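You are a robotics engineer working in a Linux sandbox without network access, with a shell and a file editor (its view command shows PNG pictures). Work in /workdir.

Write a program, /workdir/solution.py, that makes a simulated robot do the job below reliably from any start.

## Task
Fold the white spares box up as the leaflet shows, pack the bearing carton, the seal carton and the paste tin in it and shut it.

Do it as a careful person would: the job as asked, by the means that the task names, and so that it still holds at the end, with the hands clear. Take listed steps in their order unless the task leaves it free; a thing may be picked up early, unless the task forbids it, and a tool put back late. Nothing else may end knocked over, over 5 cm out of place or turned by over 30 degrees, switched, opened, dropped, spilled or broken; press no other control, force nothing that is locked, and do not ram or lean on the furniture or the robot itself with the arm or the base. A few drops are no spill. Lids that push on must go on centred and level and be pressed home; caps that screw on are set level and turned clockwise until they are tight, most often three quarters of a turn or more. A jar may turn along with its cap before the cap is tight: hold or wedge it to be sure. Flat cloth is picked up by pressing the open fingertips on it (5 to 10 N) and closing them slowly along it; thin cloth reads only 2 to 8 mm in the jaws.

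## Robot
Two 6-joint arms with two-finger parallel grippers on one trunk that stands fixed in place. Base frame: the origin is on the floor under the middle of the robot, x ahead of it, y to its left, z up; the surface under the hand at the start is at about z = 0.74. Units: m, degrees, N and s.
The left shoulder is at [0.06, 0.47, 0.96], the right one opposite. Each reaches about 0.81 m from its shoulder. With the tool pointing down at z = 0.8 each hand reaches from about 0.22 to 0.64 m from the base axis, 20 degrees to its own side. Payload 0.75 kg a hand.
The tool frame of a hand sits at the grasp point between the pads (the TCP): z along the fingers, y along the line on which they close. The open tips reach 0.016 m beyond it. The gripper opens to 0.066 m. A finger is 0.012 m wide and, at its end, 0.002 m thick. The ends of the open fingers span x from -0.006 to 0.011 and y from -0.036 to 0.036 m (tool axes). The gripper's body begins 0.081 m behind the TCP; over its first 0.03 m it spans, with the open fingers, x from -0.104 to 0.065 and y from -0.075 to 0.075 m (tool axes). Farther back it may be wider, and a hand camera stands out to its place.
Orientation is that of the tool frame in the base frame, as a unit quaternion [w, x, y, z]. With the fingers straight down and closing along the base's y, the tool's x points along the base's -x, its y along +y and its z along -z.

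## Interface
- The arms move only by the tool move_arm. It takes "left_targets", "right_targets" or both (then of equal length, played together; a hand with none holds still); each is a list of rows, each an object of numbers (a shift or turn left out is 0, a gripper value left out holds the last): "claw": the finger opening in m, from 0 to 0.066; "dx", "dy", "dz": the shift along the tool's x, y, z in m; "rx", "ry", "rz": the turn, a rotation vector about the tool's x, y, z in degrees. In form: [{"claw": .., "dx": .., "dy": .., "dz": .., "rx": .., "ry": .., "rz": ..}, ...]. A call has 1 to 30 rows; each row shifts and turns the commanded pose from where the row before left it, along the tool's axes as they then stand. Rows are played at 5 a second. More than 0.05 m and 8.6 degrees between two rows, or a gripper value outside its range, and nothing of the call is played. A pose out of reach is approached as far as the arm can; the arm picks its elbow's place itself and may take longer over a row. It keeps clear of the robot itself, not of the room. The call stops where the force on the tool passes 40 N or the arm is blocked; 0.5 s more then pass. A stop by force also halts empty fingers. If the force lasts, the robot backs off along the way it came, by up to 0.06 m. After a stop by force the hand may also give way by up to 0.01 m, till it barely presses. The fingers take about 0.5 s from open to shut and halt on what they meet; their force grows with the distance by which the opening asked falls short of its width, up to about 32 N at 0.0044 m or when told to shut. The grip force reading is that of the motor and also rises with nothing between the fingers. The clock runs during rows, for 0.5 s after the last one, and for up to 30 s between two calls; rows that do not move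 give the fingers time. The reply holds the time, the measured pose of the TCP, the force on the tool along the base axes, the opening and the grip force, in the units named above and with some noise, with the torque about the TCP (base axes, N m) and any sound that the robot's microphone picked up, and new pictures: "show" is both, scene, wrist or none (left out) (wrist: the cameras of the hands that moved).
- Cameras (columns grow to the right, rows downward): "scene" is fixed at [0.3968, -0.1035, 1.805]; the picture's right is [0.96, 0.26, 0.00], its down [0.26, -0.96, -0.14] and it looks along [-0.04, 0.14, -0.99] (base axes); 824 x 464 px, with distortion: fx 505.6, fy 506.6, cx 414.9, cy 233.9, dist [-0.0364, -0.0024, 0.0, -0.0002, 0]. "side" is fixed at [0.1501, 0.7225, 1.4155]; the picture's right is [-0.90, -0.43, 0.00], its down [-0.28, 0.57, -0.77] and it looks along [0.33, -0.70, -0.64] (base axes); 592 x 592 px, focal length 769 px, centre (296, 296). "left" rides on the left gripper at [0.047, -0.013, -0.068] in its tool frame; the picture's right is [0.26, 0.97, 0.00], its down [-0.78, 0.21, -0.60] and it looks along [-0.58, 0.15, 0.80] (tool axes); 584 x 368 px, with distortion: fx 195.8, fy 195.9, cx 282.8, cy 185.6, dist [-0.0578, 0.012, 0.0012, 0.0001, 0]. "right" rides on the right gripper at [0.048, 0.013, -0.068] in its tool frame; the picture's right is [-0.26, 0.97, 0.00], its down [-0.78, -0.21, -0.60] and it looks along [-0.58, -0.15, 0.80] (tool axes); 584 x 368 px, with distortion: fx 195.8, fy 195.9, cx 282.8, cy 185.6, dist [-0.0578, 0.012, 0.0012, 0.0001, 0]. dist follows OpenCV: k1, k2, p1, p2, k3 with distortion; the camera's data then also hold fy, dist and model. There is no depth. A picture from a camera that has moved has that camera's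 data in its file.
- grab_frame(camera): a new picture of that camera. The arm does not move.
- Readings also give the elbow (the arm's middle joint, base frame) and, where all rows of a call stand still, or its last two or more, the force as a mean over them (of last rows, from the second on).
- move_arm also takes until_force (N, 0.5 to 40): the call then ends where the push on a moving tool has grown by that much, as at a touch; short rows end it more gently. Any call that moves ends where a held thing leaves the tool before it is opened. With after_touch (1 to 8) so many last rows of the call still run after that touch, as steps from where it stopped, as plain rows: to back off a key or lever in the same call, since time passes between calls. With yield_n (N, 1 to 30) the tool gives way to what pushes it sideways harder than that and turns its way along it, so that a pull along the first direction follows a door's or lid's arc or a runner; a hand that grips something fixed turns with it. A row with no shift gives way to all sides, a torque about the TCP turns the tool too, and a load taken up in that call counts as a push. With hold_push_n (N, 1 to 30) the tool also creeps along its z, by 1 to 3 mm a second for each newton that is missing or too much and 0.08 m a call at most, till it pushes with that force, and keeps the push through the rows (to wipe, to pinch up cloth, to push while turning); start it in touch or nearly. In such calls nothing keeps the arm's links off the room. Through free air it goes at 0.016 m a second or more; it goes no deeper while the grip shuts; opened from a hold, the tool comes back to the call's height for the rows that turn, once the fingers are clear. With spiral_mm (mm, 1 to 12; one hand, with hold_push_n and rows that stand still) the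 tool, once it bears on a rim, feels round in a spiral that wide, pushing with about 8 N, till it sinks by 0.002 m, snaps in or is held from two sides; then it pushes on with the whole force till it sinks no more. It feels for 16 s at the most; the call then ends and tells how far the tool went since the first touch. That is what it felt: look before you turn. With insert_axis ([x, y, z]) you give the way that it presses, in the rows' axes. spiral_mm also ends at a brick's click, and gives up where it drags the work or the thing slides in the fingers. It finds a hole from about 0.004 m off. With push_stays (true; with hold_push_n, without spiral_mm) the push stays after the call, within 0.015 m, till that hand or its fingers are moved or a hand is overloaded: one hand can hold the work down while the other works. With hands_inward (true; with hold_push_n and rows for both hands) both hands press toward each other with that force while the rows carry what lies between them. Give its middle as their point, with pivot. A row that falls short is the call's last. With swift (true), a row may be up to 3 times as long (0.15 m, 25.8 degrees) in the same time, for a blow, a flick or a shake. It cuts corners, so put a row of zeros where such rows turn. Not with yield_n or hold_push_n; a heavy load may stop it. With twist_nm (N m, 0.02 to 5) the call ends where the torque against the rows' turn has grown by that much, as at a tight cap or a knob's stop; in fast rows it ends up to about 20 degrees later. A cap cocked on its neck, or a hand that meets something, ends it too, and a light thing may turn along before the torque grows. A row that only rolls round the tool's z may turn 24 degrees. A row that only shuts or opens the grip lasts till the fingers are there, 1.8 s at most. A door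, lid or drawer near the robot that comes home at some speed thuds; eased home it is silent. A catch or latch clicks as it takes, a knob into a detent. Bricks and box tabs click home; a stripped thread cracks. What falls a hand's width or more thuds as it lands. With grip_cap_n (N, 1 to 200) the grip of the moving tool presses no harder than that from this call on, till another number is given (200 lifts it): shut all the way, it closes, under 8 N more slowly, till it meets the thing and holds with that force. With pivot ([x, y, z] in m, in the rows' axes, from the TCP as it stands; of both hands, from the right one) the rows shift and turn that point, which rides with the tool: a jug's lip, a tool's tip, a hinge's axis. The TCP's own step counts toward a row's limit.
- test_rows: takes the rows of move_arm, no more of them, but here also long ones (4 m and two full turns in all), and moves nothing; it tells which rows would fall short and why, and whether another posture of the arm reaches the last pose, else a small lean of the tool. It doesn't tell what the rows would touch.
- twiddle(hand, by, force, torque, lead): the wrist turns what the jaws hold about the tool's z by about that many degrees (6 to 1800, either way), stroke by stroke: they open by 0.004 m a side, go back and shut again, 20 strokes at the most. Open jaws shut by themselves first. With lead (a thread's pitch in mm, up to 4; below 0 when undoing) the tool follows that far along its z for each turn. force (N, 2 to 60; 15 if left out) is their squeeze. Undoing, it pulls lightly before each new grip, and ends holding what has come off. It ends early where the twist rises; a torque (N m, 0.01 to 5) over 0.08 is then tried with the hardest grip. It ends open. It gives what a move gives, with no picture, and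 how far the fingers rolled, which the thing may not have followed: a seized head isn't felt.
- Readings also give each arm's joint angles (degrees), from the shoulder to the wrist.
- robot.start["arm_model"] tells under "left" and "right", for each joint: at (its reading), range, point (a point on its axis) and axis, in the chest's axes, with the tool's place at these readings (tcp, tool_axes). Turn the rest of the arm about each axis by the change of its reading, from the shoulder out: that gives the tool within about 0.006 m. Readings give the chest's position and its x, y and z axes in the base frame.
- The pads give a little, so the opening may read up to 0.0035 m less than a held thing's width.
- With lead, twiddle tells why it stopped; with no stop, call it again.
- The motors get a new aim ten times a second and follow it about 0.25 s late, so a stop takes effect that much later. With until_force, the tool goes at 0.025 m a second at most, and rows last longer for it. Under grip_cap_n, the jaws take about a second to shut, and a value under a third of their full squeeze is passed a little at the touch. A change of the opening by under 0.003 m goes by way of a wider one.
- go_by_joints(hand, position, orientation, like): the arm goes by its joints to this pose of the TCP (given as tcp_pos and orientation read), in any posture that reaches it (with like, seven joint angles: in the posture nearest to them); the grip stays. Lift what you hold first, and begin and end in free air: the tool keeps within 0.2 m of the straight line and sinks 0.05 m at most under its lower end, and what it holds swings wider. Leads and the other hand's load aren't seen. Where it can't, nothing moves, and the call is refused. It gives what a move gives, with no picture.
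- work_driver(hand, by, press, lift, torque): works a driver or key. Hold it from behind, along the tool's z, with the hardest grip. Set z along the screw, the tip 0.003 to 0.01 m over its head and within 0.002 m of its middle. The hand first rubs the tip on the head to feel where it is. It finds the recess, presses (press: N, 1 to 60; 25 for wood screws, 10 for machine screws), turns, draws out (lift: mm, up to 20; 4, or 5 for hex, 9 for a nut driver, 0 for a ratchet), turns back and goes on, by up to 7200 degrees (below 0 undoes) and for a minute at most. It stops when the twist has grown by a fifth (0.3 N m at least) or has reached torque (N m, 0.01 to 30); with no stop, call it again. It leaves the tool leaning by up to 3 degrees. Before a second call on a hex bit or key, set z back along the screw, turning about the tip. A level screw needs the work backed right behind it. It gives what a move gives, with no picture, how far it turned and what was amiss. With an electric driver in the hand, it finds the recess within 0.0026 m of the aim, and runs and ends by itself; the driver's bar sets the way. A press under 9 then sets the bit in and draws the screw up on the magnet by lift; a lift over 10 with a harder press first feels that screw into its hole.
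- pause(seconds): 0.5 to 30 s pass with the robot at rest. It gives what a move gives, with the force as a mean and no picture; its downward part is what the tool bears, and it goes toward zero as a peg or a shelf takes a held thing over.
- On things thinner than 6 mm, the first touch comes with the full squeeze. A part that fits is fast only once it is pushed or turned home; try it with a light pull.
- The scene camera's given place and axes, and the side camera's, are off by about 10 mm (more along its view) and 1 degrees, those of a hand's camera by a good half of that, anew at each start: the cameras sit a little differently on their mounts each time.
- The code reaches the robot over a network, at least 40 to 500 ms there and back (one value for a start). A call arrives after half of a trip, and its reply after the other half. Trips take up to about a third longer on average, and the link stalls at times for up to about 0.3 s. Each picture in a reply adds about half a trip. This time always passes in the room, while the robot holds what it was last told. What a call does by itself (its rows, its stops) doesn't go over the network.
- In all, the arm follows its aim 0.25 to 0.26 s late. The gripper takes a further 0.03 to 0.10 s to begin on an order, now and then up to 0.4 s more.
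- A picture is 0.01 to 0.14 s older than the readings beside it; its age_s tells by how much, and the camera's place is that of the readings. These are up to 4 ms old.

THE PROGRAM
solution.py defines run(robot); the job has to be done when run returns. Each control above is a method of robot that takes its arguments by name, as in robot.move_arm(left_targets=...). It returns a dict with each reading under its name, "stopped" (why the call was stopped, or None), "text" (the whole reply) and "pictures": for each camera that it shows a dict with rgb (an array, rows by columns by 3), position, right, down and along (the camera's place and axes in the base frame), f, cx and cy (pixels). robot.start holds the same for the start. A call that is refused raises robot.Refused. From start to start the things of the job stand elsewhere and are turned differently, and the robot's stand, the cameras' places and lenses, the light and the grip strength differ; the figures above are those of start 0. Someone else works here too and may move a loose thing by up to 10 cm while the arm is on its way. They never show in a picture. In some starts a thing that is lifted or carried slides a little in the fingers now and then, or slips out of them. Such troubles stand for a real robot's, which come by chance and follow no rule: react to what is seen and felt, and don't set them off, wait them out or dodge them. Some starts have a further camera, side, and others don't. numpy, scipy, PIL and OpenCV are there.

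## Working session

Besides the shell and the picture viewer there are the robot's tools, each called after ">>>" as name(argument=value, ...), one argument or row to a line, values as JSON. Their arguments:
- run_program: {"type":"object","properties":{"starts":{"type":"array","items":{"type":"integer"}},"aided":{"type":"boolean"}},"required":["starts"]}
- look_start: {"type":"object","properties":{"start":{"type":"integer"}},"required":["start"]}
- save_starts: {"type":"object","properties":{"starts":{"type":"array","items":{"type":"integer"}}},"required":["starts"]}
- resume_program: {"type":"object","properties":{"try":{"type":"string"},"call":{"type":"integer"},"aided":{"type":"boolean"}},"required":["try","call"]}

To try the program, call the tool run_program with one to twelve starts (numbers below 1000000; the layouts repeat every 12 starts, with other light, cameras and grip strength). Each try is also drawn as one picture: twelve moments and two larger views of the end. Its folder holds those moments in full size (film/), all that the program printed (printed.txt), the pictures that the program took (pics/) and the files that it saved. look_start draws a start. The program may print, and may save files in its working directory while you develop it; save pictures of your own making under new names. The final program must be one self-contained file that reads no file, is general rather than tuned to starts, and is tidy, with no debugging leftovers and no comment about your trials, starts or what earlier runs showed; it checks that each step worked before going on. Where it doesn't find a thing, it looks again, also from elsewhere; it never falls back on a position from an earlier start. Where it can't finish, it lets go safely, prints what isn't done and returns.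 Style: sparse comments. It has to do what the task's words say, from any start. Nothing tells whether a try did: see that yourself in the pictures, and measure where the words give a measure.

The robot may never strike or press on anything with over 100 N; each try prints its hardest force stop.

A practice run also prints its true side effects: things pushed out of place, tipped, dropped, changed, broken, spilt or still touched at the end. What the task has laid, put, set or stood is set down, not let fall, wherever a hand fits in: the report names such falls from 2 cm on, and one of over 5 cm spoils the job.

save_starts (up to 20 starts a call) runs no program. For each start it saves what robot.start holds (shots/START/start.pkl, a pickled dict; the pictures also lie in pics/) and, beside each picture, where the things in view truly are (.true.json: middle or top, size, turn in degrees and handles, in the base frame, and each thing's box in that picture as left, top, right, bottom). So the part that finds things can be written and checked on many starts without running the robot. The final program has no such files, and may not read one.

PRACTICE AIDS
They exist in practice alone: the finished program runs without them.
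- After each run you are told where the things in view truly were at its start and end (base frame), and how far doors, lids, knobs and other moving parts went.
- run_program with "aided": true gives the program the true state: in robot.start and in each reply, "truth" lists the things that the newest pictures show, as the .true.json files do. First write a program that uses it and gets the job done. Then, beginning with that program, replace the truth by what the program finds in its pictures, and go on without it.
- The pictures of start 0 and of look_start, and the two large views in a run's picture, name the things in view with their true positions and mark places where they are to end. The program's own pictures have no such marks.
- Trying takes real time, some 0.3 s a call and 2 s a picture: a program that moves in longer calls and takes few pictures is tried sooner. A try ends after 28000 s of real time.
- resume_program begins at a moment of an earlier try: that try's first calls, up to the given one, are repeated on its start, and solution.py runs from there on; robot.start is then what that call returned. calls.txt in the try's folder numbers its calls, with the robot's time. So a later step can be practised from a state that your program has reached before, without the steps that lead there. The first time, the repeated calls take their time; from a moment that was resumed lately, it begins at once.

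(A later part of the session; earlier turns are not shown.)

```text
truly, at the start (base frame, m): white spares box middle [0.447, -0.062, 0.741], turned 164.0 degrees; bearing carton middle [0.562, 0.274, 0.749], turned 118.0 degrees; white spares box inside top [0.446, -0.064, 0.743], turned 164.0 degrees; seal carton middle [0.468, 0.205, 0.749], turned 175.0 degrees; paste tin middle [0.324, 0.279, 0.749], turned 82.0 degrees; white spares box right back ear middle [0.309, -0.133, 0.741], turned to 0.0 degrees (shut 90.0, open 0.0); white spares box right side middle [0.339, -0.031, 0.741], turned to 0.0 degrees (shut 90.0, open 0.0); white spares box back wall middle [0.416, -0.165, 0.741], turned to -0.0 degrees (shut 90.0, open 0.0); white spares box right lid wing middle [0.289, -0.237, 0.741], turned to 0.0 degrees (shut 90.0, open 0.0); white spares box right front ear middle [0.37, 0.073, 0.741], turned to -0.0 degrees (shut 90.0, open 0.0); white spares box lid middle [0.387, -0.263, 0.741], turned to 0.0 degrees (shut 90.0, open 0.0); white spares box front wall middle [0.477, 0.041, 0.741], turned to -0.0 degrees (shut 90.0, open 0.0); white spares box left back ear middle [0.524, -0.196, 0.741], turned to 0.0 degrees (shut 90.0, open 0.0); white spares box left side middle [0.554, -0.094, 0.741], turned to 0.0 degrees (shut 90.0, open 0.0); white spares box wall top middle [0.485, 0.068, 0.741], turned to -0.0 degrees (shut 90.0, open 0.0); white spares box inner wall middle [0.493, 0.096, 0.741], turned to -0.0 degrees (shut 90.0, open 0.0)
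truly, at the end (base frame, m): white spares box middle [0.394, -0.022, 0.742], turned -179.0 degrees; bearing carton middle [0.562, 0.274, 0.749], turned 118.0 degrees; white spares box inside top [0.394, -0.023, 0.743], turned -179.0 degrees; seal carton middle [0.467, 0.267, 0.749], turned 174.0 degrees; paste tin middle [0.324, 0.279, 0.749], turned 82.0 degrees; push cap middle [0.4, -0.505, 0.746], turned -90.0 degrees; bumper roller middle [0.355, -0.58, 0.749], turned -90.0 degrees; white spares box lid flap middle [0.4, -0.328, 0.742], turned to 0.3 degrees (shut 90.0, open 0.0); axle nut middle [0.445, -0.565, 0.747], turned -90.0 degrees; push cap middle [0.49, -0.505, 0.746], turned -90.0 degrees; axle spacer middle [0.355, -0.655, 0.744], turned -90.0 degrees; sealed bearing middle [0.445, -0.64, 0.744], turned -90.0 degrees; white spares box right lid wing middle [0.297, -0.236, 0.742], turned to 0.2 degrees (shut 90.0, open 0.0); white spares box lid middle [0.398, -0.231, 0.741], turned to 0.1 degrees (shut 90.0, open 0.0); white spares box left lid wing middle [0.478, -0.233, 0.761], turned to 96.0 degrees (shut 90.0, open 0.0); drive wheel middle [0.56, -0.6, 0.761], turned -90.0 degrees
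truly, parts that move: white spares box right back ear turns from 90 (shut) to 0 (open) degrees: 0 at the start, -77.6 to 166.1 on the way, 90.6 at the end; white spares box right side turns from 90 (shut) to 0 (open) degrees: 0 at the start, 0 to 161 on the way, 88.8 at the end; white spares box back wall turns from 90 (shut) to 0 (open) degrees: -0 at the start, -1.4 to 1.5 on the way, -0.1 at the end; white spares box right lid wing turns from 90 (shut) to 0 (open) degrees: 0 at the start, 0 to 0.2 on the way, 0.2 at the end; white spares box right front ear turns from 90 (shut) to 0 (open) degrees: -0 at the start, -77.6 to 165.4 on the way, 89.6 at the end; white spares box lid turns from 90 (shut) to 0 (open) degrees: 0 at the start, -0.4 to 0.4 on the way, 0.1 at the end; white spares box front wall turns from 90 (shut) to 0 (open) degrees: -0 at the start, -6 to 90.5 on the way, 89.5 at the end; white spares box left back ear turns from 90 (shut) to 0 (open) degrees: 0 at the start, -77.2 to 164.6 on the way, 88.1 at the end
FAILED fold_lid: the box is not within reach (the box is not where it was) n=665 t=1287 real=1318 cpu=77 Sn89 Sf89 Efn90 Eff90 Ebn91 Ebf88 F90 T80 I99 Wf96

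start 16: the program ran to its end; ended at 1935 s after 1001 calls; force stops 0; side effects: none; picture: runs/048_start16/film.png
truly, at the start (base frame, m): white spares box middle [0.407, -0.038, 0.741], turned -168.0 degrees; bearing carton middle [0.426, 0.224, 0.749], turned -112.0 degrees; white spares box inside top [0.408, -0.04, 0.743], turned -168.0 degrees; seal carton middle [0.584, 0.336, 0.749], turned 152.0 degrees; paste tin middle [0.33, 0.27, 0.749], turned -89.0 degrees; white spares box right side middle [0.297, -0.061, 0.741], turned to 0.0 degrees (shut 90.0, open 0.0); white spares box right back ear middle [0.319, -0.165, 0.741], turned to 0.0 degrees (shut 90.0, open 0.0); white spares box back wall middle [0.429, -0.143, 0.741], turned to -0.0 degrees (shut 90.0, open 0.0); white spares box right front ear middle [0.276, 0.044, 0.741], turned to -0.0 degrees (shut 90.0, open 0.0); white spares box front wall middle [0.385, 0.067, 0.741], turned to -0.0 degrees (shut 90.0, open 0.0); white spares box wall top middle [0.379, 0.095, 0.741], turned to -0.0 degrees (shut 90.0, open 0.0); white spares box left side middle [0.517, -0.015, 0.741], turned to 0.0 degrees (shut 90.0, open 0.0); white spares box right lid wing middle [0.351, -0.267, 0.741], turned to 0.0 degrees (shut 90.0, open 0.0); white spares box lid middle [0.45, -0.243, 0.741], turned to 0.0 degrees (shut 90.0, open 0.0); white spares box left back ear middle [0.539, -0.119, 0.741], turned to 0.0 degrees (shut 90.0, open 0.0); white spares box inner wall middle [0.374, 0.123, 0.741], turned to -0.0 degrees (shut 90.0, open 0.0)
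truly, at the end (base frame, m): white spares box middle [0.401, 0.007, 0.741], turned -178.0 degrees; bearing carton middle [0.439, 0.032, 0.752], turned -177.0 degrees; white spares box inside top [0.401, 0.006, 0.743], turned -178.0 degrees; seal carton middle [0.361, 0.023, 0.752], turned -178.0 degrees; paste tin middle [0.404, -0.027, 0.752], turned -176.0 degrees; push cap middle [0.4, -0.555, 0.746], turned -90.0 degrees; bumper roller middle [0.355, -0.63, 0.749], turned -90.0 degrees; push cap middle [0.49, -0.555, 0.746], turned -90.0 degrees; axle nut middle [0.445, -0.615, 0.747], turned -90.0 degrees; axle spacer middle [0.355, -0.705, 0.744], turned -90.0 degrees; sealed bearing middle [0.445, -0.69, 0.744], turned -90.0 degrees; drive wheel middle [0.56, -0.65, 0.761], turned -90.0 degrees; white spares box wall top middle [0.397, 0.086, 0.793], turned to 89.9 degrees (shut 90.0, open 0.0); white spares box front wall middle [0.397, 0.089, 0.767], turned to 89.4 degrees (shut 90.0, open 0.0); white spares box right front ear middle [0.341, 0.083, 0.766], turned to 89.6 degrees (shut 90.0, open 0.0)
truly, parts that move: white spares box right side turns from 90 (shut) to 0 (open) degrees: 0 at the start, 0 to 161.7 on the way, 91.3 at the end; white spares box right back ear turns from 90 (shut) to 0 (open) degrees: 0 at the start, -78.9 to 164.8 on the way, 89.8 at the end; white spares box back wall turns from 90 (shut) to 0 (open) degrees: -0 at the start, -1.3 to 90.5 on the way, 87.7 at the end; white spares box right front ear turns from 90 (shut) to 0 (open) degrees: -0 at the start, -78.8 to 165.1 on the way, 89.6 at the end; white spares box front wall turns from 90 (shut) to 0 (open) degrees: -0 at the start, -5.3 to 90.6 on the way, 89.4 at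 the end; white spares box wall top turns from 90 (shut) to 0 (open) degrees: -0 at the start, -0.3 to 92.8 on the way, 89.9 at the end; white spares box left side turns from 90 (shut) to 0 (open) degrees: 0 at the start, 0 to 159.8 on the way, 90.1 at the end; white spares box right lid wing turns from 90 (shut) to 0 (open) degrees: 0 at the start, 0 to 168.3 on the way, 97.3 at the end
DONE n=1001 t=1934 real=1931 cpu=129 Sn91 Sf90 Efn90 Eff90 Ebn90 Ebf90 F89 T90 I89 B88 L95 Wn97 Wf94 K85

start 17: the program ran to its end; ended at 1995 s after 979 calls; force stops 0; side effects: none; picture: runs/048_start17/film.png
truly, at the start (base frame, m): white spares box middle [0.406, 0.002, 0.741], turned -156.0 degrees; bearing carton middle [0.323, 0.289, 0.749], turned -151.0 degrees; white spares box inside top [0.407, 0.001, 0.743], turned -156.0 degrees; seal carton middle [0.601, 0.276, 0.749], turned -10.0 degrees; paste tin middle [0.501, 0.266, 0.749], turned -122.0 degrees; white spares box right side middle [0.303, -0.043, 0.741], turned to 0.0 degrees (shut 90.0, open 0.0); white spares box right front ear middle [0.26, 0.056, 0.741], turned to -0.0 degrees (shut 90.0, open 0.0); white spares box front wall middle [0.363, 0.101, 0.741], turned to -0.0 degrees (shut 90.0, open 0.0); white spares box right back ear middle [0.346, -0.14, 0.741], turned to 0.0 degrees (shut 90.0, open 0.0); white spares box wall top middle [0.352, 0.127, 0.741], turned to -0.0 degrees (shut 90.0, open 0.0); white spares box inner wall middle [0.34, 0.153, 0.741], turned to -0.0 degrees (shut 90.0, open 0.0); white spares box back wall middle [0.449, -0.096, 0.741], turned to -0.0 degrees (shut 90.0, open 0.0); white spares box left side middle [0.509, 0.047, 0.741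], turned to 0.0 degrees (shut 90.0, open 0.0); white spares box left front ear middle [0.466, 0.146, 0.741], turned to -0.0 degrees (shut 90.0, open 0.0); white spares box right lid wing middle [0.398, -0.233, 0.741], turned to 0.0 degrees (shut 90.0, open 0.0); white spares box left back ear middle [0.551, -0.051, 0.741], turned to 0.0 degrees (shut 90.0, open 0.0)
truly, at the end (base frame, m): white spares box middle [0.406, -0.005, 0.741], turned -178.0 degrees; bearing carton middle [0.437, 0.02, 0.752], turned -88.0 degrees; white spares box inside top [0.406, -0.007, 0.743], turned -178.0 degrees; seal carton middle [0.367, 0.01, 0.752], turned 3.0 degrees; paste tin middle [0.407, -0.042, 0.752], turned 151.0 degrees; push cap middle [0.4, -0.505, 0.746], turned -90.0 degrees; bumper roller middle [0.355, -0.58, 0.749], turned -90.0 degrees; axle nut middle [0.445, -0.565, 0.747], turned -90.0 degrees; push cap middle [0.49, -0.505, 0.746], turned -90.0 degrees; axle spacer middle [0.355, -0.655, 0.744], turned -90.0 degrees; sealed bearing middle [0.445, -0.64, 0.744], turned -90.0 degrees; drive wheel middle [0.56, -0.6, 0.761], turned -90.0 degrees; small idler gear middle [0.365, -0.745, 0.746], turned -90.0 degrees; white spares box wall top middle [0.403, 0.073, 0.793], turned to 80.6 degrees (shut 90.0, open 0.0); white spares box right back ear middle [0.351, -0.086, 0.767], turned to 89.9 degrees (shut 90.0, open 0.0)
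truly, parts that move: white spares box right side turns from 90 (shut) to 0 (open) degrees: 0 at the start, 0 to 161.4 on the way, 89.5 at the end; white spares box right front ear turns from 90 (shut) to 0 (open) degrees: -0 at the start, -78.7 to 165.5 on the way, 89.6 at the end; white spares box front wall turns from 90 (shut) to 0 (open) degrees: -0 at the start, -6.1 to 90.6 on the way, 89.5 at the end; white spares box right back ear turns from 90 (shut) to 0 (open) degrees: 0 at the start, -78.8 to 167.2 on the way, 89.9 at the end; white spares box wall top turns from 90 (shut) to 0 (open) degrees: -0 at the start, -0.4 to 82.5 on the way, 80.6 at the end; white spares box inner wall turns from 90 (shut) to 0 (open) degrees: -0 at the start, -0 to 129.7 on the way, 98.5 at the end; white spares box back wall turns from 90 (shut) to 0 (open) degrees: -0 at the start, -1.3 to 90.5 on the way, 90 at the end; white spares box left side turns from 90 (shut) to 0 (open) degrees: 0 at the start, 0 to 161.1 on the way, 89.5 at the end
DONE n=979 t=1995 real=1847 cpu=117 Sn90 Sf90 Efn90 Eff90 Ebn90 Ebf90 F90 T81 I98 B90 L92 Wn94 Wf92 K88

start 18: the program ran to its end; ended at 1073 s after 537 calls; force stops 0; side effects: none; picture: runs/048_start18/film.png
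truly, at the start (base frame, m): white spares box middle [0.383, -0.05, 0.741], turned -168.0 degrees; bearing carton middle [0.432, 0.352, 0.749], turned 94.0 degrees; white spares box inside top [0.383, -0.052, 0.743], turned -168.0 degrees; seal carton middle [0.556, 0.231, 0.749], turned -24.0 degrees; paste tin middle [0.382, 0.265, 0.749], turned -14.0 degrees; white spares box right side middle [0.273, -0.074, 0.741], turned to 0.0 degrees (shut 90.0, open 0.0); white spares box right front ear middle [0.25, 0.031, 0.741], turned to -0.0 degrees (shut 90.0, open 0.0); white spares box right back ear middle [0.296, -0.178, 0.741], turned to 0.0 degrees (shut 90.0, open 0.0); white spares box front wall middle [0.36, 0.055, 0.741], turned to -0.0 degrees (shut 90.0, open 0.0); white spares box wall top middle [0.354, 0.083, 0.741], turned to -0.0 degrees (shut 90.0, open 0.0); white spares box back wall middle [0.406, -0.155, 0.741], turned to -0.0 degrees (shut 90.0, open 0.0); white spares box inner wall middle [0.348, 0.111, 0.741], turned to -0.0 degrees (shut 90.0, open 0.0); white spares box left side middle [0.492, -0.026, 0.741], turned to 0.0 degrees (shut 90.0, open 0.0); white spares box left front ear middle [0.469, 0.079, 0.741], turned to -0.0 degrees (shut 90.0, open 0.0); white spares box right lid wing middle [0.329, -0.279, 0.741], turned to 0.0 degrees (shut 90.0, open 0.0); white spares box left back ear middle [0.515, -0.13, 0.741], turned to 0.0 degrees (shut 90.0, open 0.0)
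truly, at the end (base frame, m): white spares box middle [0.415, -0.021, 0.741], turned -176.0 degrees; bearing carton middle [0.432, 0.352, 0.749], turned 94.0 degrees; white spares box inside top [0.415, -0.023, 0.743], turned -176.0 degrees; seal carton middle [0.556, 0.231, 0.749], turned -24.0 degrees; paste tin middle [0.382, 0.265, 0.749], turned -14.0 degrees; push cap middle [0.35, -0.555, 0.746], turned -90.0 degrees; push cap middle [0.44, -0.555, 0.746], turned -90.0 degrees; white spares box lid flap middle [0.434, -0.327, 0.742], turned to 0.1 degrees (shut 90.0, open 0.0); axle nut middle [0.395, -0.615, 0.747], turned -90.0 degrees; bumper roller middle [0.305, -0.63, 0.749], turned -90.0 degrees; white spares box right lid wing middle [0.326, -0.239, 0.742], turned to 0.1 degrees (shut 90.0, open 0.0); white spares box lid middle [0.428, -0.23, 0.742], turned to -0.1 degrees (shut 90.0, open 0.0); sealed bearing middle [0.395, -0.69, 0.744], turned -90.0 degrees; drive wheel middle [0.51, -0.65, 0.761], turned -90.0 degrees; axle spacer middle [0.305, -0.705, 0.744], turned -90.0 degrees; white spares box left lid wing middle [0.529, -0.227, 0.742], turned to 0.1 degrees (shut 90.0, open 0.0)
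truly, parts that move: white spares box right side turns from 90 (shut) to 0 (open) degrees: 0 at the start, 0 to 162.1 on the way, 88.6 at the end; white spares box right front ear turns from 90 (shut) to 0 (open) degrees: -0 at the start, -78.9 to 164.2 on the way, 89.6 at the end; white spares box right back ear turns from 90 (shut) to 0 (open) degrees: 0 at the start, -78.8 to 165.5 on the way, 90.2 at the end; white spares box front wall turns from 90 (shut) to 0 (open) degrees: -0 at the start, -4.7 to 90.5 on the way, 89.6 at the end; white spares box wall top turns from 90 (shut) to 0 (open) degrees: -0 at the start, -0.4 to 87.6 on the way, 77 at the end; white spares box back wall turns from 90 (shut) to 0 (open) degrees: -0 at the start, -1.3 to 1.2 on the way, 0.1 at the end; white spares box inner wall turns from 90 (shut) to 0 (open) degrees: -0 at the start, -0.2 to 109.7 on the way, 102 at the end; white spares box left side turns from 90 (shut) to 0 (open) degrees: 0 at the start, 0 to 159.7 on the way, 88.7 at the end
FAILED fold_front: the front wall is not locked (the box is not where it was) n=537 t=1072 real=1126 cpu=72 Sn89 Sf89 Efn90 Eff90 Ebn90 Ebf91 F90 T77 I102

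start 19: the program ran to its end; ended at 2486 s after 1212 calls; force stops 2, the hardest at 40 N; side effects: none; picture: runs/048_start19/film.png
truly, at the start (base frame, m): white spares box middle [0.36, -0.042, 0.741], turned -151.0 degrees; bearing carton middle [0.335, 0.283, 0.749], turned 103.0 degrees; white spares box inside top [0.361, -0.043, 0.743], turned -151.0 degrees; seal carton middle [0.437, 0.229, 0.749], turned -161.0 degrees; paste tin middle [0.528, 0.245, 0.749], turned 68.0 degrees; white spares box right side middle [0.262, -0.097, 0.741], turned to 0.0 degrees (shut 90.0, open 0.0); white spares box front wall middle [0.307, 0.052, 0.741], turned to -0.0 degrees (shut 90.0, open 0.0); white spares box back wall middle [0.412, -0.135, 0.741], turned to -0.0 degrees (shut 90.0, open 0.0); white spares box left side middle [0.457, 0.013, 0.741], turned to 0.0 degrees (shut 90.0, open 0.0); white spares box wall top middle [0.293, 0.077, 0.741], turned to -0.0 degrees (shut 90.0, open 0.0); white spares box right front ear middle [0.209, -0.003, 0.741], turned to -0.0 degrees (shut 90.0, open 0.0); white spares box right back ear middle [0.315, -0.19, 0.741], turned to 0.0 degrees (shut 90.0, open 0.0); white spares box left front ear middle [0.405, 0.107, 0.741], turned to -0.0 degrees (shut 90.0, open 0.0); white spares box inner wall middle [0.279, 0.102, 0.741], turned to -0.0 degrees (shut 90.0, open 0.0); white spares box left back ear middle [0.51, -0.08, 0.741], turned to 0.0 degrees (shut 90.0, open 0.0); white spares box lid middle [0.462, -0.224, 0.741], turned to 0.0 degrees (shut 90.0, open 0.0)
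truly, at the end (base frame, m): white spares box middle [0.407, 0.003, 0.741], turned -180.0 degrees; bearing carton middle [0.445, 0.028, 0.752], turned 0.0 degrees; white spares box inside top [0.407, 0.001, 0.743], turned -180.0 degrees; seal carton middle [0.366, 0.019, 0.752], turned -180.0 degrees; paste tin middle [0.407, -0.034, 0.752], turned -23.0 degrees; push cap middle [0.3, -0.555, 0.746], turned -90.0 degrees; push cap middle [0.39, -0.555, 0.746], turned -90.0 degrees; axle nut middle [0.345, -0.615, 0.747], turned -90.0 degrees; bumper roller middle [0.255, -0.63, 0.749], turned -90.0 degrees; drive wheel middle [0.46, -0.65, 0.761], turned -90.0 degrees; sealed bearing middle [0.345, -0.69, 0.744], turned -90.0 degrees; axle spacer middle [0.255, -0.705, 0.744], turned -90.0 degrees; white spares box wall top middle [0.407, 0.082, 0.793], turned to 84.7 degrees (shut 90.0, open 0.0); white spares box right front ear middle [0.35, 0.081, 0.766], turned to 89.6 degrees (shut 90.0, open 0.0); white spares box front wall middle [0.407, 0.085, 0.767], turned to 89.5 degrees (shut 90.0, open 0.0)
truly, parts that move: white spares box right side turns from 90 (shut) to 0 (open) degrees: 0 at the start, 0 to 162.1 on the way, 91.1 at the end; white spares box front wall turns from 90 (shut) to 0 (open) degrees: -0 at the start, -1.8 to 90.9 on the way, 89.5 at the end; white spares box back wall turns from 90 (shut) to 0 (open) degrees: -0 at the start, -3.8 to 90.5 on the way, 87.6 at the end; white spares box left side turns from 90 (shut) to 0 (open) degrees: 0 at the start, 0 to 161.1 on the way, 89.6 at the end; white spares box wall top turns from 90 (shut) to 0 (open) degrees: -0 at the start, -0.4 to 87.9 on the way, 84.7 at the end; white spares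 box right front ear turns from 90 (shut) to 0 (open) degrees: -0 at the start, -78.9 to 166 on the way, 89.6 at the end; white spares box right back ear turns from 90 (shut) to 0 (open) degrees: 0 at the start, -78.8 to 165.3 on the way, 89.9 at the end; white spares box left front ear turns from 90 (shut) to 0 (open) degrees: -0 at the start, -77.5 to 165.8 on the way, 89.6 at the end
DONE n=1212 t=2485 real=2316 cpu=150 Sn91 Sf90 Efn90 Eff90 Ebn90 Ebf90 F90 T85 I94 B88 L93 Wn94 Wf94 K86

start 20: the program ran to its end; ended at 2510 s after 1259 calls; force stops 0; side effects: none; picture: runs/048_start20/film.png
truly, at the start (base frame, m): white spares box middle [0.392, -0.271, 0.741], turned 146.0 degrees; bearing carton middle [0.469, 0.014, 0.749], turned -126.0 degrees; white spares box inside top [0.391, -0.273, 0.743], turned 146.0 degrees; seal carton middle [0.519, -0.046, 0.749], turned -6.0 degrees; paste tin middle [0.382, -0.023, 0.749], turned 176.0 degrees; box leaflet middle [0.504, -0.549, 0.873], turned -131.0 degrees; white spares box left back ear middle [0.425, -0.422, 0.741], turned to 0.0 degrees (shut 90.0, open 0.0); white spares box left side middle [0.485, -0.334, 0.741], turned to 0.0 degrees (shut 90.0, open 0.0); white spares box back wall middle [0.332, -0.36, 0.741], turned to -0.0 degrees (shut 90.0, open 0.0); white spares box right front ear middle [0.359, -0.119, 0.741], turned to -0.0 degrees (shut 90.0, open 0.0); white spares box left lid wing middle [0.358, -0.504, 0.741], turned to 0.0 degrees (shut 90.0, open 0.0); white spares box left front ear middle [0.545, -0.245, 0.741], turned to -0.0 degrees (shut 90.0, open 0.0); white spares box lid middle [0.275, -0.445, 0.741], turned to 0.0 degrees (shut 90.0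, open 0.0); white spares box front wall middle [0.452, -0.182, 0.741], turned to -0.0 degrees (shut 90.0, open 0.0); white spares box right back ear middle [0.24, -0.297, 0.741], turned to 0.0 degrees (shut 90.0, open 0.0); white spares box right side middle [0.299, -0.209, 0.741], turned to 0.0 degrees (shut 90.0, open 0.0)
truly, at the end (base frame, m): white spares box middle [0.425, -0.131, 0.741], turned 168.0 degrees; bearing carton middle [0.629, -0.231, 0.749], turned 174.0 degrees; white spares box inside top [0.424, -0.132, 0.743], turned 168.0 degrees; seal carton middle [0.293, -0.534, 0.749], turned 83.0 degrees; paste tin middle [0.707, -0.215, 0.749], turned 176.0 degrees; white spares box lid flap middle [0.394, -0.277, 0.937], turned to 56.6 degrees (shut 90.0, open 0.0); white spares box lid middle [0.395, -0.27, 0.848], turned to 34.2 degrees (shut 90.0, open 0.0); white spares box right lid wing middle [0.32, -0.235, 0.856], turned to 94.4 degrees (shut 90.0, open 0.0); box leaflet middle [0.504, -0.549, 0.873], turned -131.0 degrees; white spares box left lid wing middle [0.478, -0.269, 0.856], turned to 93.9 degrees (shut 90.0, open 0.0); white spares box back wall middle [0.404, -0.23, 0.758], turned to 39.8 degrees (shut 90.0, open 0.0); white spares box right back ear middle [0.351, -0.195, 0.768], turned to 90.3 degrees (shut 90.0, open 0.0); white spares box left back ear middle [0.466, -0.219, 0.768], turned to 90.5 degrees (shut 90.0, open 0.0); white spares box right side middle [0.34, -0.113, 0.767], turned to 88.8 degrees (shut 90.0, open 0.0); white spares box left side middle [0.51, -0.149, 0.767], turned to 88.8 degrees (shut 90.0, open 0.0)
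truly, parts that move: white spares box left back ear turns from 90 (shut) to 0 (open) degrees: 0 at the start, -77.7 to 165.1 on the way, 90.5 at the end; white spares box left side turns from 90 (shut) to 0 (open) degrees: 0 at the start, 0 to 160.9 on the way, 88.8 at the end; white spares box back wall turns from 90 (shut) to 0 (open) degrees: -0 at the start, -1.8 to 88 on the way, 39.8 at the end; white spares box right front ear turns from 90 (shut) to 0 (open) degrees: -0 at the start, -72.4 to 164.4 on the way, 89.6 at the end; white spares box left lid wing turns from 90 (shut) to 0 (open) degrees: 0 at the start, 0 to 167.7 on the way, 93.9 at the end; white spares box left front ear turns from 90 (shut) to 0 (open) degrees: -0 at the start, -77.7 to 165.7 on the way, 89.6 at the end; white spares box lid turns from 90 (shut) to 0 (open) degrees: 0 at the start, -0.6 to 73.2 on the way, 34.2 at the end; white spares box front wall turns from 90 (shut) to 0 (open) degrees: -0 at the start, -3.9 to 90.9 on the way, 89.5 at the end
FAILED pack_all: the paste tin is not packed (no arm can take the paste tin there) n=1259 t=2509 real=2186 cpu=144 Sn89 Sf89 Efn90 Eff90 Ebn90 Ebf90 F90 T82 I98 B40 L34 Wn94 Wf94 K57

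start 21: the program ran to its end; ended at 2286 s after 1143 calls; force stops 0; side effects: none; picture: runs/048_start21/film.png
truly, at the start (base frame, m): white spares box middle [0.334, -0.004, 0.741], turned 174.0 degrees; bearing carton middle [0.38, 0.36, 0.749], turned 2.0 degrees; white spares box inside top [0.334, -0.005, 0.743], turned 174.0 degrees; seal carton middle [0.482, 0.276, 0.749], turned 4.0 degrees; paste tin middle [0.482, 0.361, 0.749], turned 12.0 degrees; white spares box right side middle [0.223, 0.008, 0.741], turned to 0.0 degrees (shut 90.0, open 0.0); white spares box front wall middle [0.345, 0.103, 0.741], turned to -0.0 degrees (shut 90.0, open 0.0); white spares box back wall middle [0.323, -0.11, 0.741], turned to -0.0 degrees (shut 90.0, open 0.0); white spares box right front ear middle [0.234, 0.115, 0.741], turned to -0.0 degrees (shut 90.0, open 0.0); white spares box right back ear middle [0.211, -0.098, 0.741], turned to 0.0 degrees (shut 90.0, open 0.0); white spares box wall top middle [0.348, 0.132, 0.741], turned to -0.0 degrees (shut 90.0, open 0.0); white spares box left side middle [0.446, -0.016, 0.741], turned to 0.0 degrees (shut 90.0, open 0.0); white spares box inner wall middle [0.351, 0.16, 0.741], turned to -0.0 degrees (shut 90.0, open 0.0); white spares box left front ear middle [0.457, 0.091, 0.741], turned to -0.0 degrees (shut 90.0, open 0.0); white spares box left back ear middle [0.434, -0.122, 0.741], turned to 0.0 degrees (shut 90.0, open 0.0); white spares box lid middle [0.312, -0.212, 0.741], turned to 0.0 degrees (shut 90.0, open 0.0)
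truly, at the end (base frame, m): white spares box middle [0.417, -0.007, 0.741], turned 179.0 degrees; bearing carton middle [0.454, 0.017, 0.752], turned 89.0 degrees; white spares box inside top [0.417, -0.009, 0.743], turned 179.0 degrees; seal carton middle [0.384, 0.011, 0.752], turned 0.0 degrees; paste tin middle [0.42, -0.044, 0.752], turned -109.0 degrees; push cap middle [0.3, -0.505, 0.746], turned -90.0 degrees; push cap middle [0.39, -0.505, 0.746], turned -90.0 degrees; axle nut middle [0.345, -0.565, 0.747], turned -90.0 degrees; bumper roller middle [0.255, -0.58, 0.749], turned -90.0 degrees; drive wheel middle [0.46, -0.6, 0.761], turned -90.0 degrees; sealed bearing middle [0.345, -0.64, 0.744], turned -90.0 degrees; axle spacer middle [0.255, -0.655, 0.744], turned -90.0 degrees; small idler gear middle [0.265, -0.745, 0.746], turned -90.0 degrees; white spares box right back ear middle [0.358, -0.085, 0.767], turned to 89.5 degrees (shut 90.0, open 0.0); white spares box back wall middle [0.416, -0.09, 0.767], turned to 87.7 degrees (shut 90.0, open 0.0)
truly, parts that move: white spares box right side turns from 90 (shut) to 0 (open) degrees: 0 at the start, 0 to 161.5 on the way, 89.7 at the end; white spares box front wall turns from 90 (shut) to 0 (open) degrees: -0 at the start, -5.1 to 90.6 on the way, 89.4 at the end; white spares box back wall turns from 90 (shut) to 0 (open) degrees: -0 at the start, -1.5 to 90.5 on the way, 87.7 at the end; white spares box right front ear turns from 90 (shut) to 0 (open) degrees: -0 at the start, -78 to 164.9 on the way, 89.6 at the end; white spares box right back ear turns from 90 (shut) to 0 (open) degrees: 0 at the start, -78.8 to 165.6 on the way, 89.5 at the end; white spares box wall top turns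 from 90 (shut) to 0 (open) degrees: -0 at the start, -0.4 to 91.4 on the way, 88.8 at the end; white spares box left side turns from 90 (shut) to 0 (open) degrees: 0 at the start, 0 to 161 on the way, 89.7 at the end; white spares box inner wall turns from 90 (shut) to 0 (open) degrees: -0 at the start, -0 to 135.3 on the way, 90.4 at the end
DONE n=1143 t=2285 real=2039 cpu=132 Sn90 Sf90 Efn90 Eff90 Ebn90 Ebf90 F89 T89 I90 B88 L95 Wn95 Wf93 K85

start 22: the program ran to its end; ended at 2236 s after 1007 calls; force stops 0; side effects: none; picture: runs/048_start22/film.png
truly, at the start (base frame, m): white spares box middle [0.377, -0.061, 0.741], turned -162.0 degrees; bearing carton middle [0.528, 0.226, 0.749], turned 9.0 degrees; white spares box inside top [0.377, -0.062, 0.743], turned -162.0 degrees; seal carton middle [0.35, 0.303, 0.749], turned 5.0 degrees; paste tin middle [0.31, 0.231, 0.749], turned 60.0 degrees; white spares box right front ear middle [0.237, 0.006, 0.741], turned to -0.0 degrees (shut 90.0, open 0.0); white spares box front wall middle [0.343, 0.041, 0.741], turned to -0.0 degrees (shut 90.0, open 0.0); white spares box right side middle [0.27, -0.096, 0.741], turned to 0.0 degrees (shut 90.0, open 0.0); white spares box wall top middle [0.334, 0.069, 0.741], turned to -0.0 degrees (shut 90.0, open 0.0); white spares box inner wall middle [0.325, 0.096, 0.741], turned to -0.0 degrees (shut 90.0, open 0.0); white spares box left front ear middle [0.45, 0.076, 0.741], turned to -0.0 degrees (shut 90.0, open 0.0); white spares box right back ear middle [0.303, -0.197, 0.741], turned to 0.0 degrees (shut 90.0, open 0.0); white spares box left side middle [0.483, -0.026, 0.741], turned to 0.0 degrees (shut 90.0, open 0.0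); white spares box back wall middle [0.41, -0.163, 0.741], turned to -0.0 degrees (shut 90.0, open 0.0); white spares box left back ear middle [0.516, -0.128, 0.741], turned to 0.0 degrees (shut 90.0, open 0.0); white spares box right lid wing middle [0.346, -0.294, 0.741], turned to 0.0 degrees (shut 90.0, open 0.0)
truly, at the end (base frame, m): white spares box middle [0.412, 0.009, 0.741], turned 180.0 degrees; bearing carton middle [0.444, 0.032, 0.752], turned -1.0 degrees; white spares box inside top [0.412, 0.007, 0.743], turned 180.0 degrees; seal carton middle [0.377, 0.026, 0.752], turned 0.0 degrees; paste tin middle [0.414, -0.029, 0.752], turned -149.0 degrees; push cap middle [0.35, -0.555, 0.746], turned -90.0 degrees; push cap middle [0.44, -0.555, 0.746], turned -90.0 degrees; axle nut middle [0.395, -0.615, 0.747], turned -90.0 degrees; bumper roller middle [0.305, -0.63, 0.749], turned -90.0 degrees; sealed bearing middle [0.395, -0.69, 0.744], turned -90.0 degrees; drive wheel middle [0.51, -0.65, 0.761], turned -90.0 degrees; axle spacer middle [0.305, -0.705, 0.744], turned -90.0 degrees; white spares box wall top middle [0.412, 0.087, 0.793], turned to 87.9 degrees (shut 90.0, open 0.0); small idler gear middle [0.315, -0.795, 0.746], turned -90.0 degrees
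truly, parts that move: white spares box right front ear turns from 90 (shut) to 0 (open) degrees: -0 at the start, -78.5 to 166.3 on the way, 89.6 at the end; white spares box front wall turns from 90 (shut) to 0 (open) degrees: -0 at the start, -4.3 to 90.6 on the way, 89.4 at the end; white spares box right side turns from 90 (shut) to 0 (open) degrees: 0 at the start, 0 to 161.3 on the way, 89.7 at the end; white spares box wall top turns from 90 (shut) to 0 (open) degrees: -0 at the start, -0.5 to 90 on the way, 87.9 at the end; white spares box inner wall turns from 90 (shut) to 0 (open) degrees: -0 at the start, -0 to 136.4 on the way, 91.3 at the end; white spares box left front ear turns from 90 (shut) to 0 (open) degrees: -0 at the start, -77 to 165.7 on the way, 89.6 at the end; white spares box right back ear turns from 90 (shut) to 0 (open) degrees: 0 at the start, -78.5 to 166.1 on the way, 89.6 at the end; white spares box left side turns from 90 (shut) to 0 (open) degrees: 0 at the start, 0 to 160.9 on the way, 89.7 at the end
DONE n=1007 t=2235 real=1902 cpu=122 Sn90 Sf90 Efn90 Eff90 Ebn90 Ebf90 F89 T88 I91 B88 L95 Wn91 Wf94 K85

start 23: the program ran to its end; ended at 2331 s after 1206 calls; force stops 1, the hardest at 40 N; side effects: none; picture: runs/048_start23/film.png
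truly, at the start (base frame, m): white spares box middle [0.415, -0.267, 0.741], turned 136.0 degrees; bearing carton middle [0.502, 0.026, 0.749], turned -152.0 degrees; white spares box inside top [0.414, -0.268, 0.743], turned 136.0 degrees; seal carton middle [0.371, -0.051, 0.749], turned -148.0 degrees; paste tin middle [0.639, -0.154, 0.749], turned 106.0 degrees; white spares box back wall middle [0.34, -0.343, 0.741], turned to -0.0 degrees (shut 90.0, open 0.0); white spares box left back ear middle [0.42, -0.421, 0.741], turned to 0.0 degrees (shut 90.0, open 0.0); white spares box lid middle [0.268, -0.416, 0.741], turned to 0.0 degrees (shut 90.0, open 0.0); white spares box left lid wing middle [0.339, -0.49, 0.741], turned to 0.0 degrees (shut 90.0, open 0.0); white spares box left side middle [0.495, -0.345, 0.741], turned to 0.0 degrees (shut 90.0, open 0.0); white spares box right back ear middle [0.26, -0.265, 0.741], turned to 0.0 degrees (shut 90.0, open 0.0); white spares box right lid wing middle [0.194, -0.347, 0.741], turned to 0.0 degrees (shut 90.0, open 0.0); white spares box right side middle [0.335, -0.188, 0.741], turned to 0.0 degrees (shut 90.0, open 0.0); white spares box lid flap middle [0.2, -0.486, 0.741], turned to 0.0 degrees (shut 90.0, open 0.0); white spares box right front ear middle [0.41, -0.112, 0.741], turned to -0.0 degrees (shut 90.0, open 0.0); white spares box front wall middle [0.49, -0.19, 0.741], turned to -0.0 degrees (shut 90.0, open 0.0)
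truly, at the end (base frame, m): white spares box middle [0.419, -0.087, 0.741], turned 168.0 degrees; bearing carton middle [0.462, -0.077, 0.752], turned 170.0 degrees; white spares box inside top [0.419, -0.089, 0.743], turned 168.0 degrees; seal carton middle [0.384, -0.065, 0.752], turned 168.0 degrees; paste tin middle [0.412, -0.124, 0.752], turned -27.0 degrees; box leaflet middle [0.644, -0.479, 0.873], turned -117.0 degrees; white spares box back wall middle [0.403, -0.168, 0.767], turned to 88.0 degrees (shut 90.0, open 0.0); white spares box right back ear middle [0.347, -0.153, 0.767], turned to 89.5 degrees (shut 90.0, open 0.0); white spares box left back ear middle [0.461, -0.176, 0.767], turned to 89.5 degrees (shut 90.0, open 0.0); white spares box lid middle [0.418, -0.094, 0.789], turned to 94.5 degrees (shut 90.0, open 0.0)
truly, parts that move: white spares box back wall turns from 90 (shut) to 0 (open) degrees: -0 at the start, -1.4 to 90.5 on the way, 88 at the end; white spares box left back ear turns from 90 (shut) to 0 (open) degrees: 0 at the start, -76.6 to 166 on the way, 89.5 at the end; white spares box lid turns from 90 (shut) to 0 (open) degrees: 0 at the start, -0.8 to 94.5 on the way, 94.5 at the end; white spares box left lid wing turns from 90 (shut) to 0 (open) degrees: 0 at the start, 0 to 166.1 on the way, 95.9 at the end; white spares box left side turns from 90 (shut) to 0 (open) degrees: 0 at the start, 0 to 160.7 on the way, 89.6 at the end; white spares box right back ear turns from 90 (shut) to 0 (open) degrees: 0 at the start, -76.7 to 165.8 on the way, 89.5 at the end; white spares box right lid wing turns from 90 (shut) to 0 (open) degrees: 0 at the start, 0 to 167.1 on the way, 91.9 at the end; white spares box right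 side turns from 90 (shut) to 0 (open) degrees: 0 at the start, 0 to 160.7 on the way, 89.6 at the end
DONE n=1206 t=2330 real=2189 cpu=145 Sn90 Sf90 Efn90 Eff90 Ebn90 Ebf90 F89 T89 I90 B88 L94 Wn92 Wf96 K85
```

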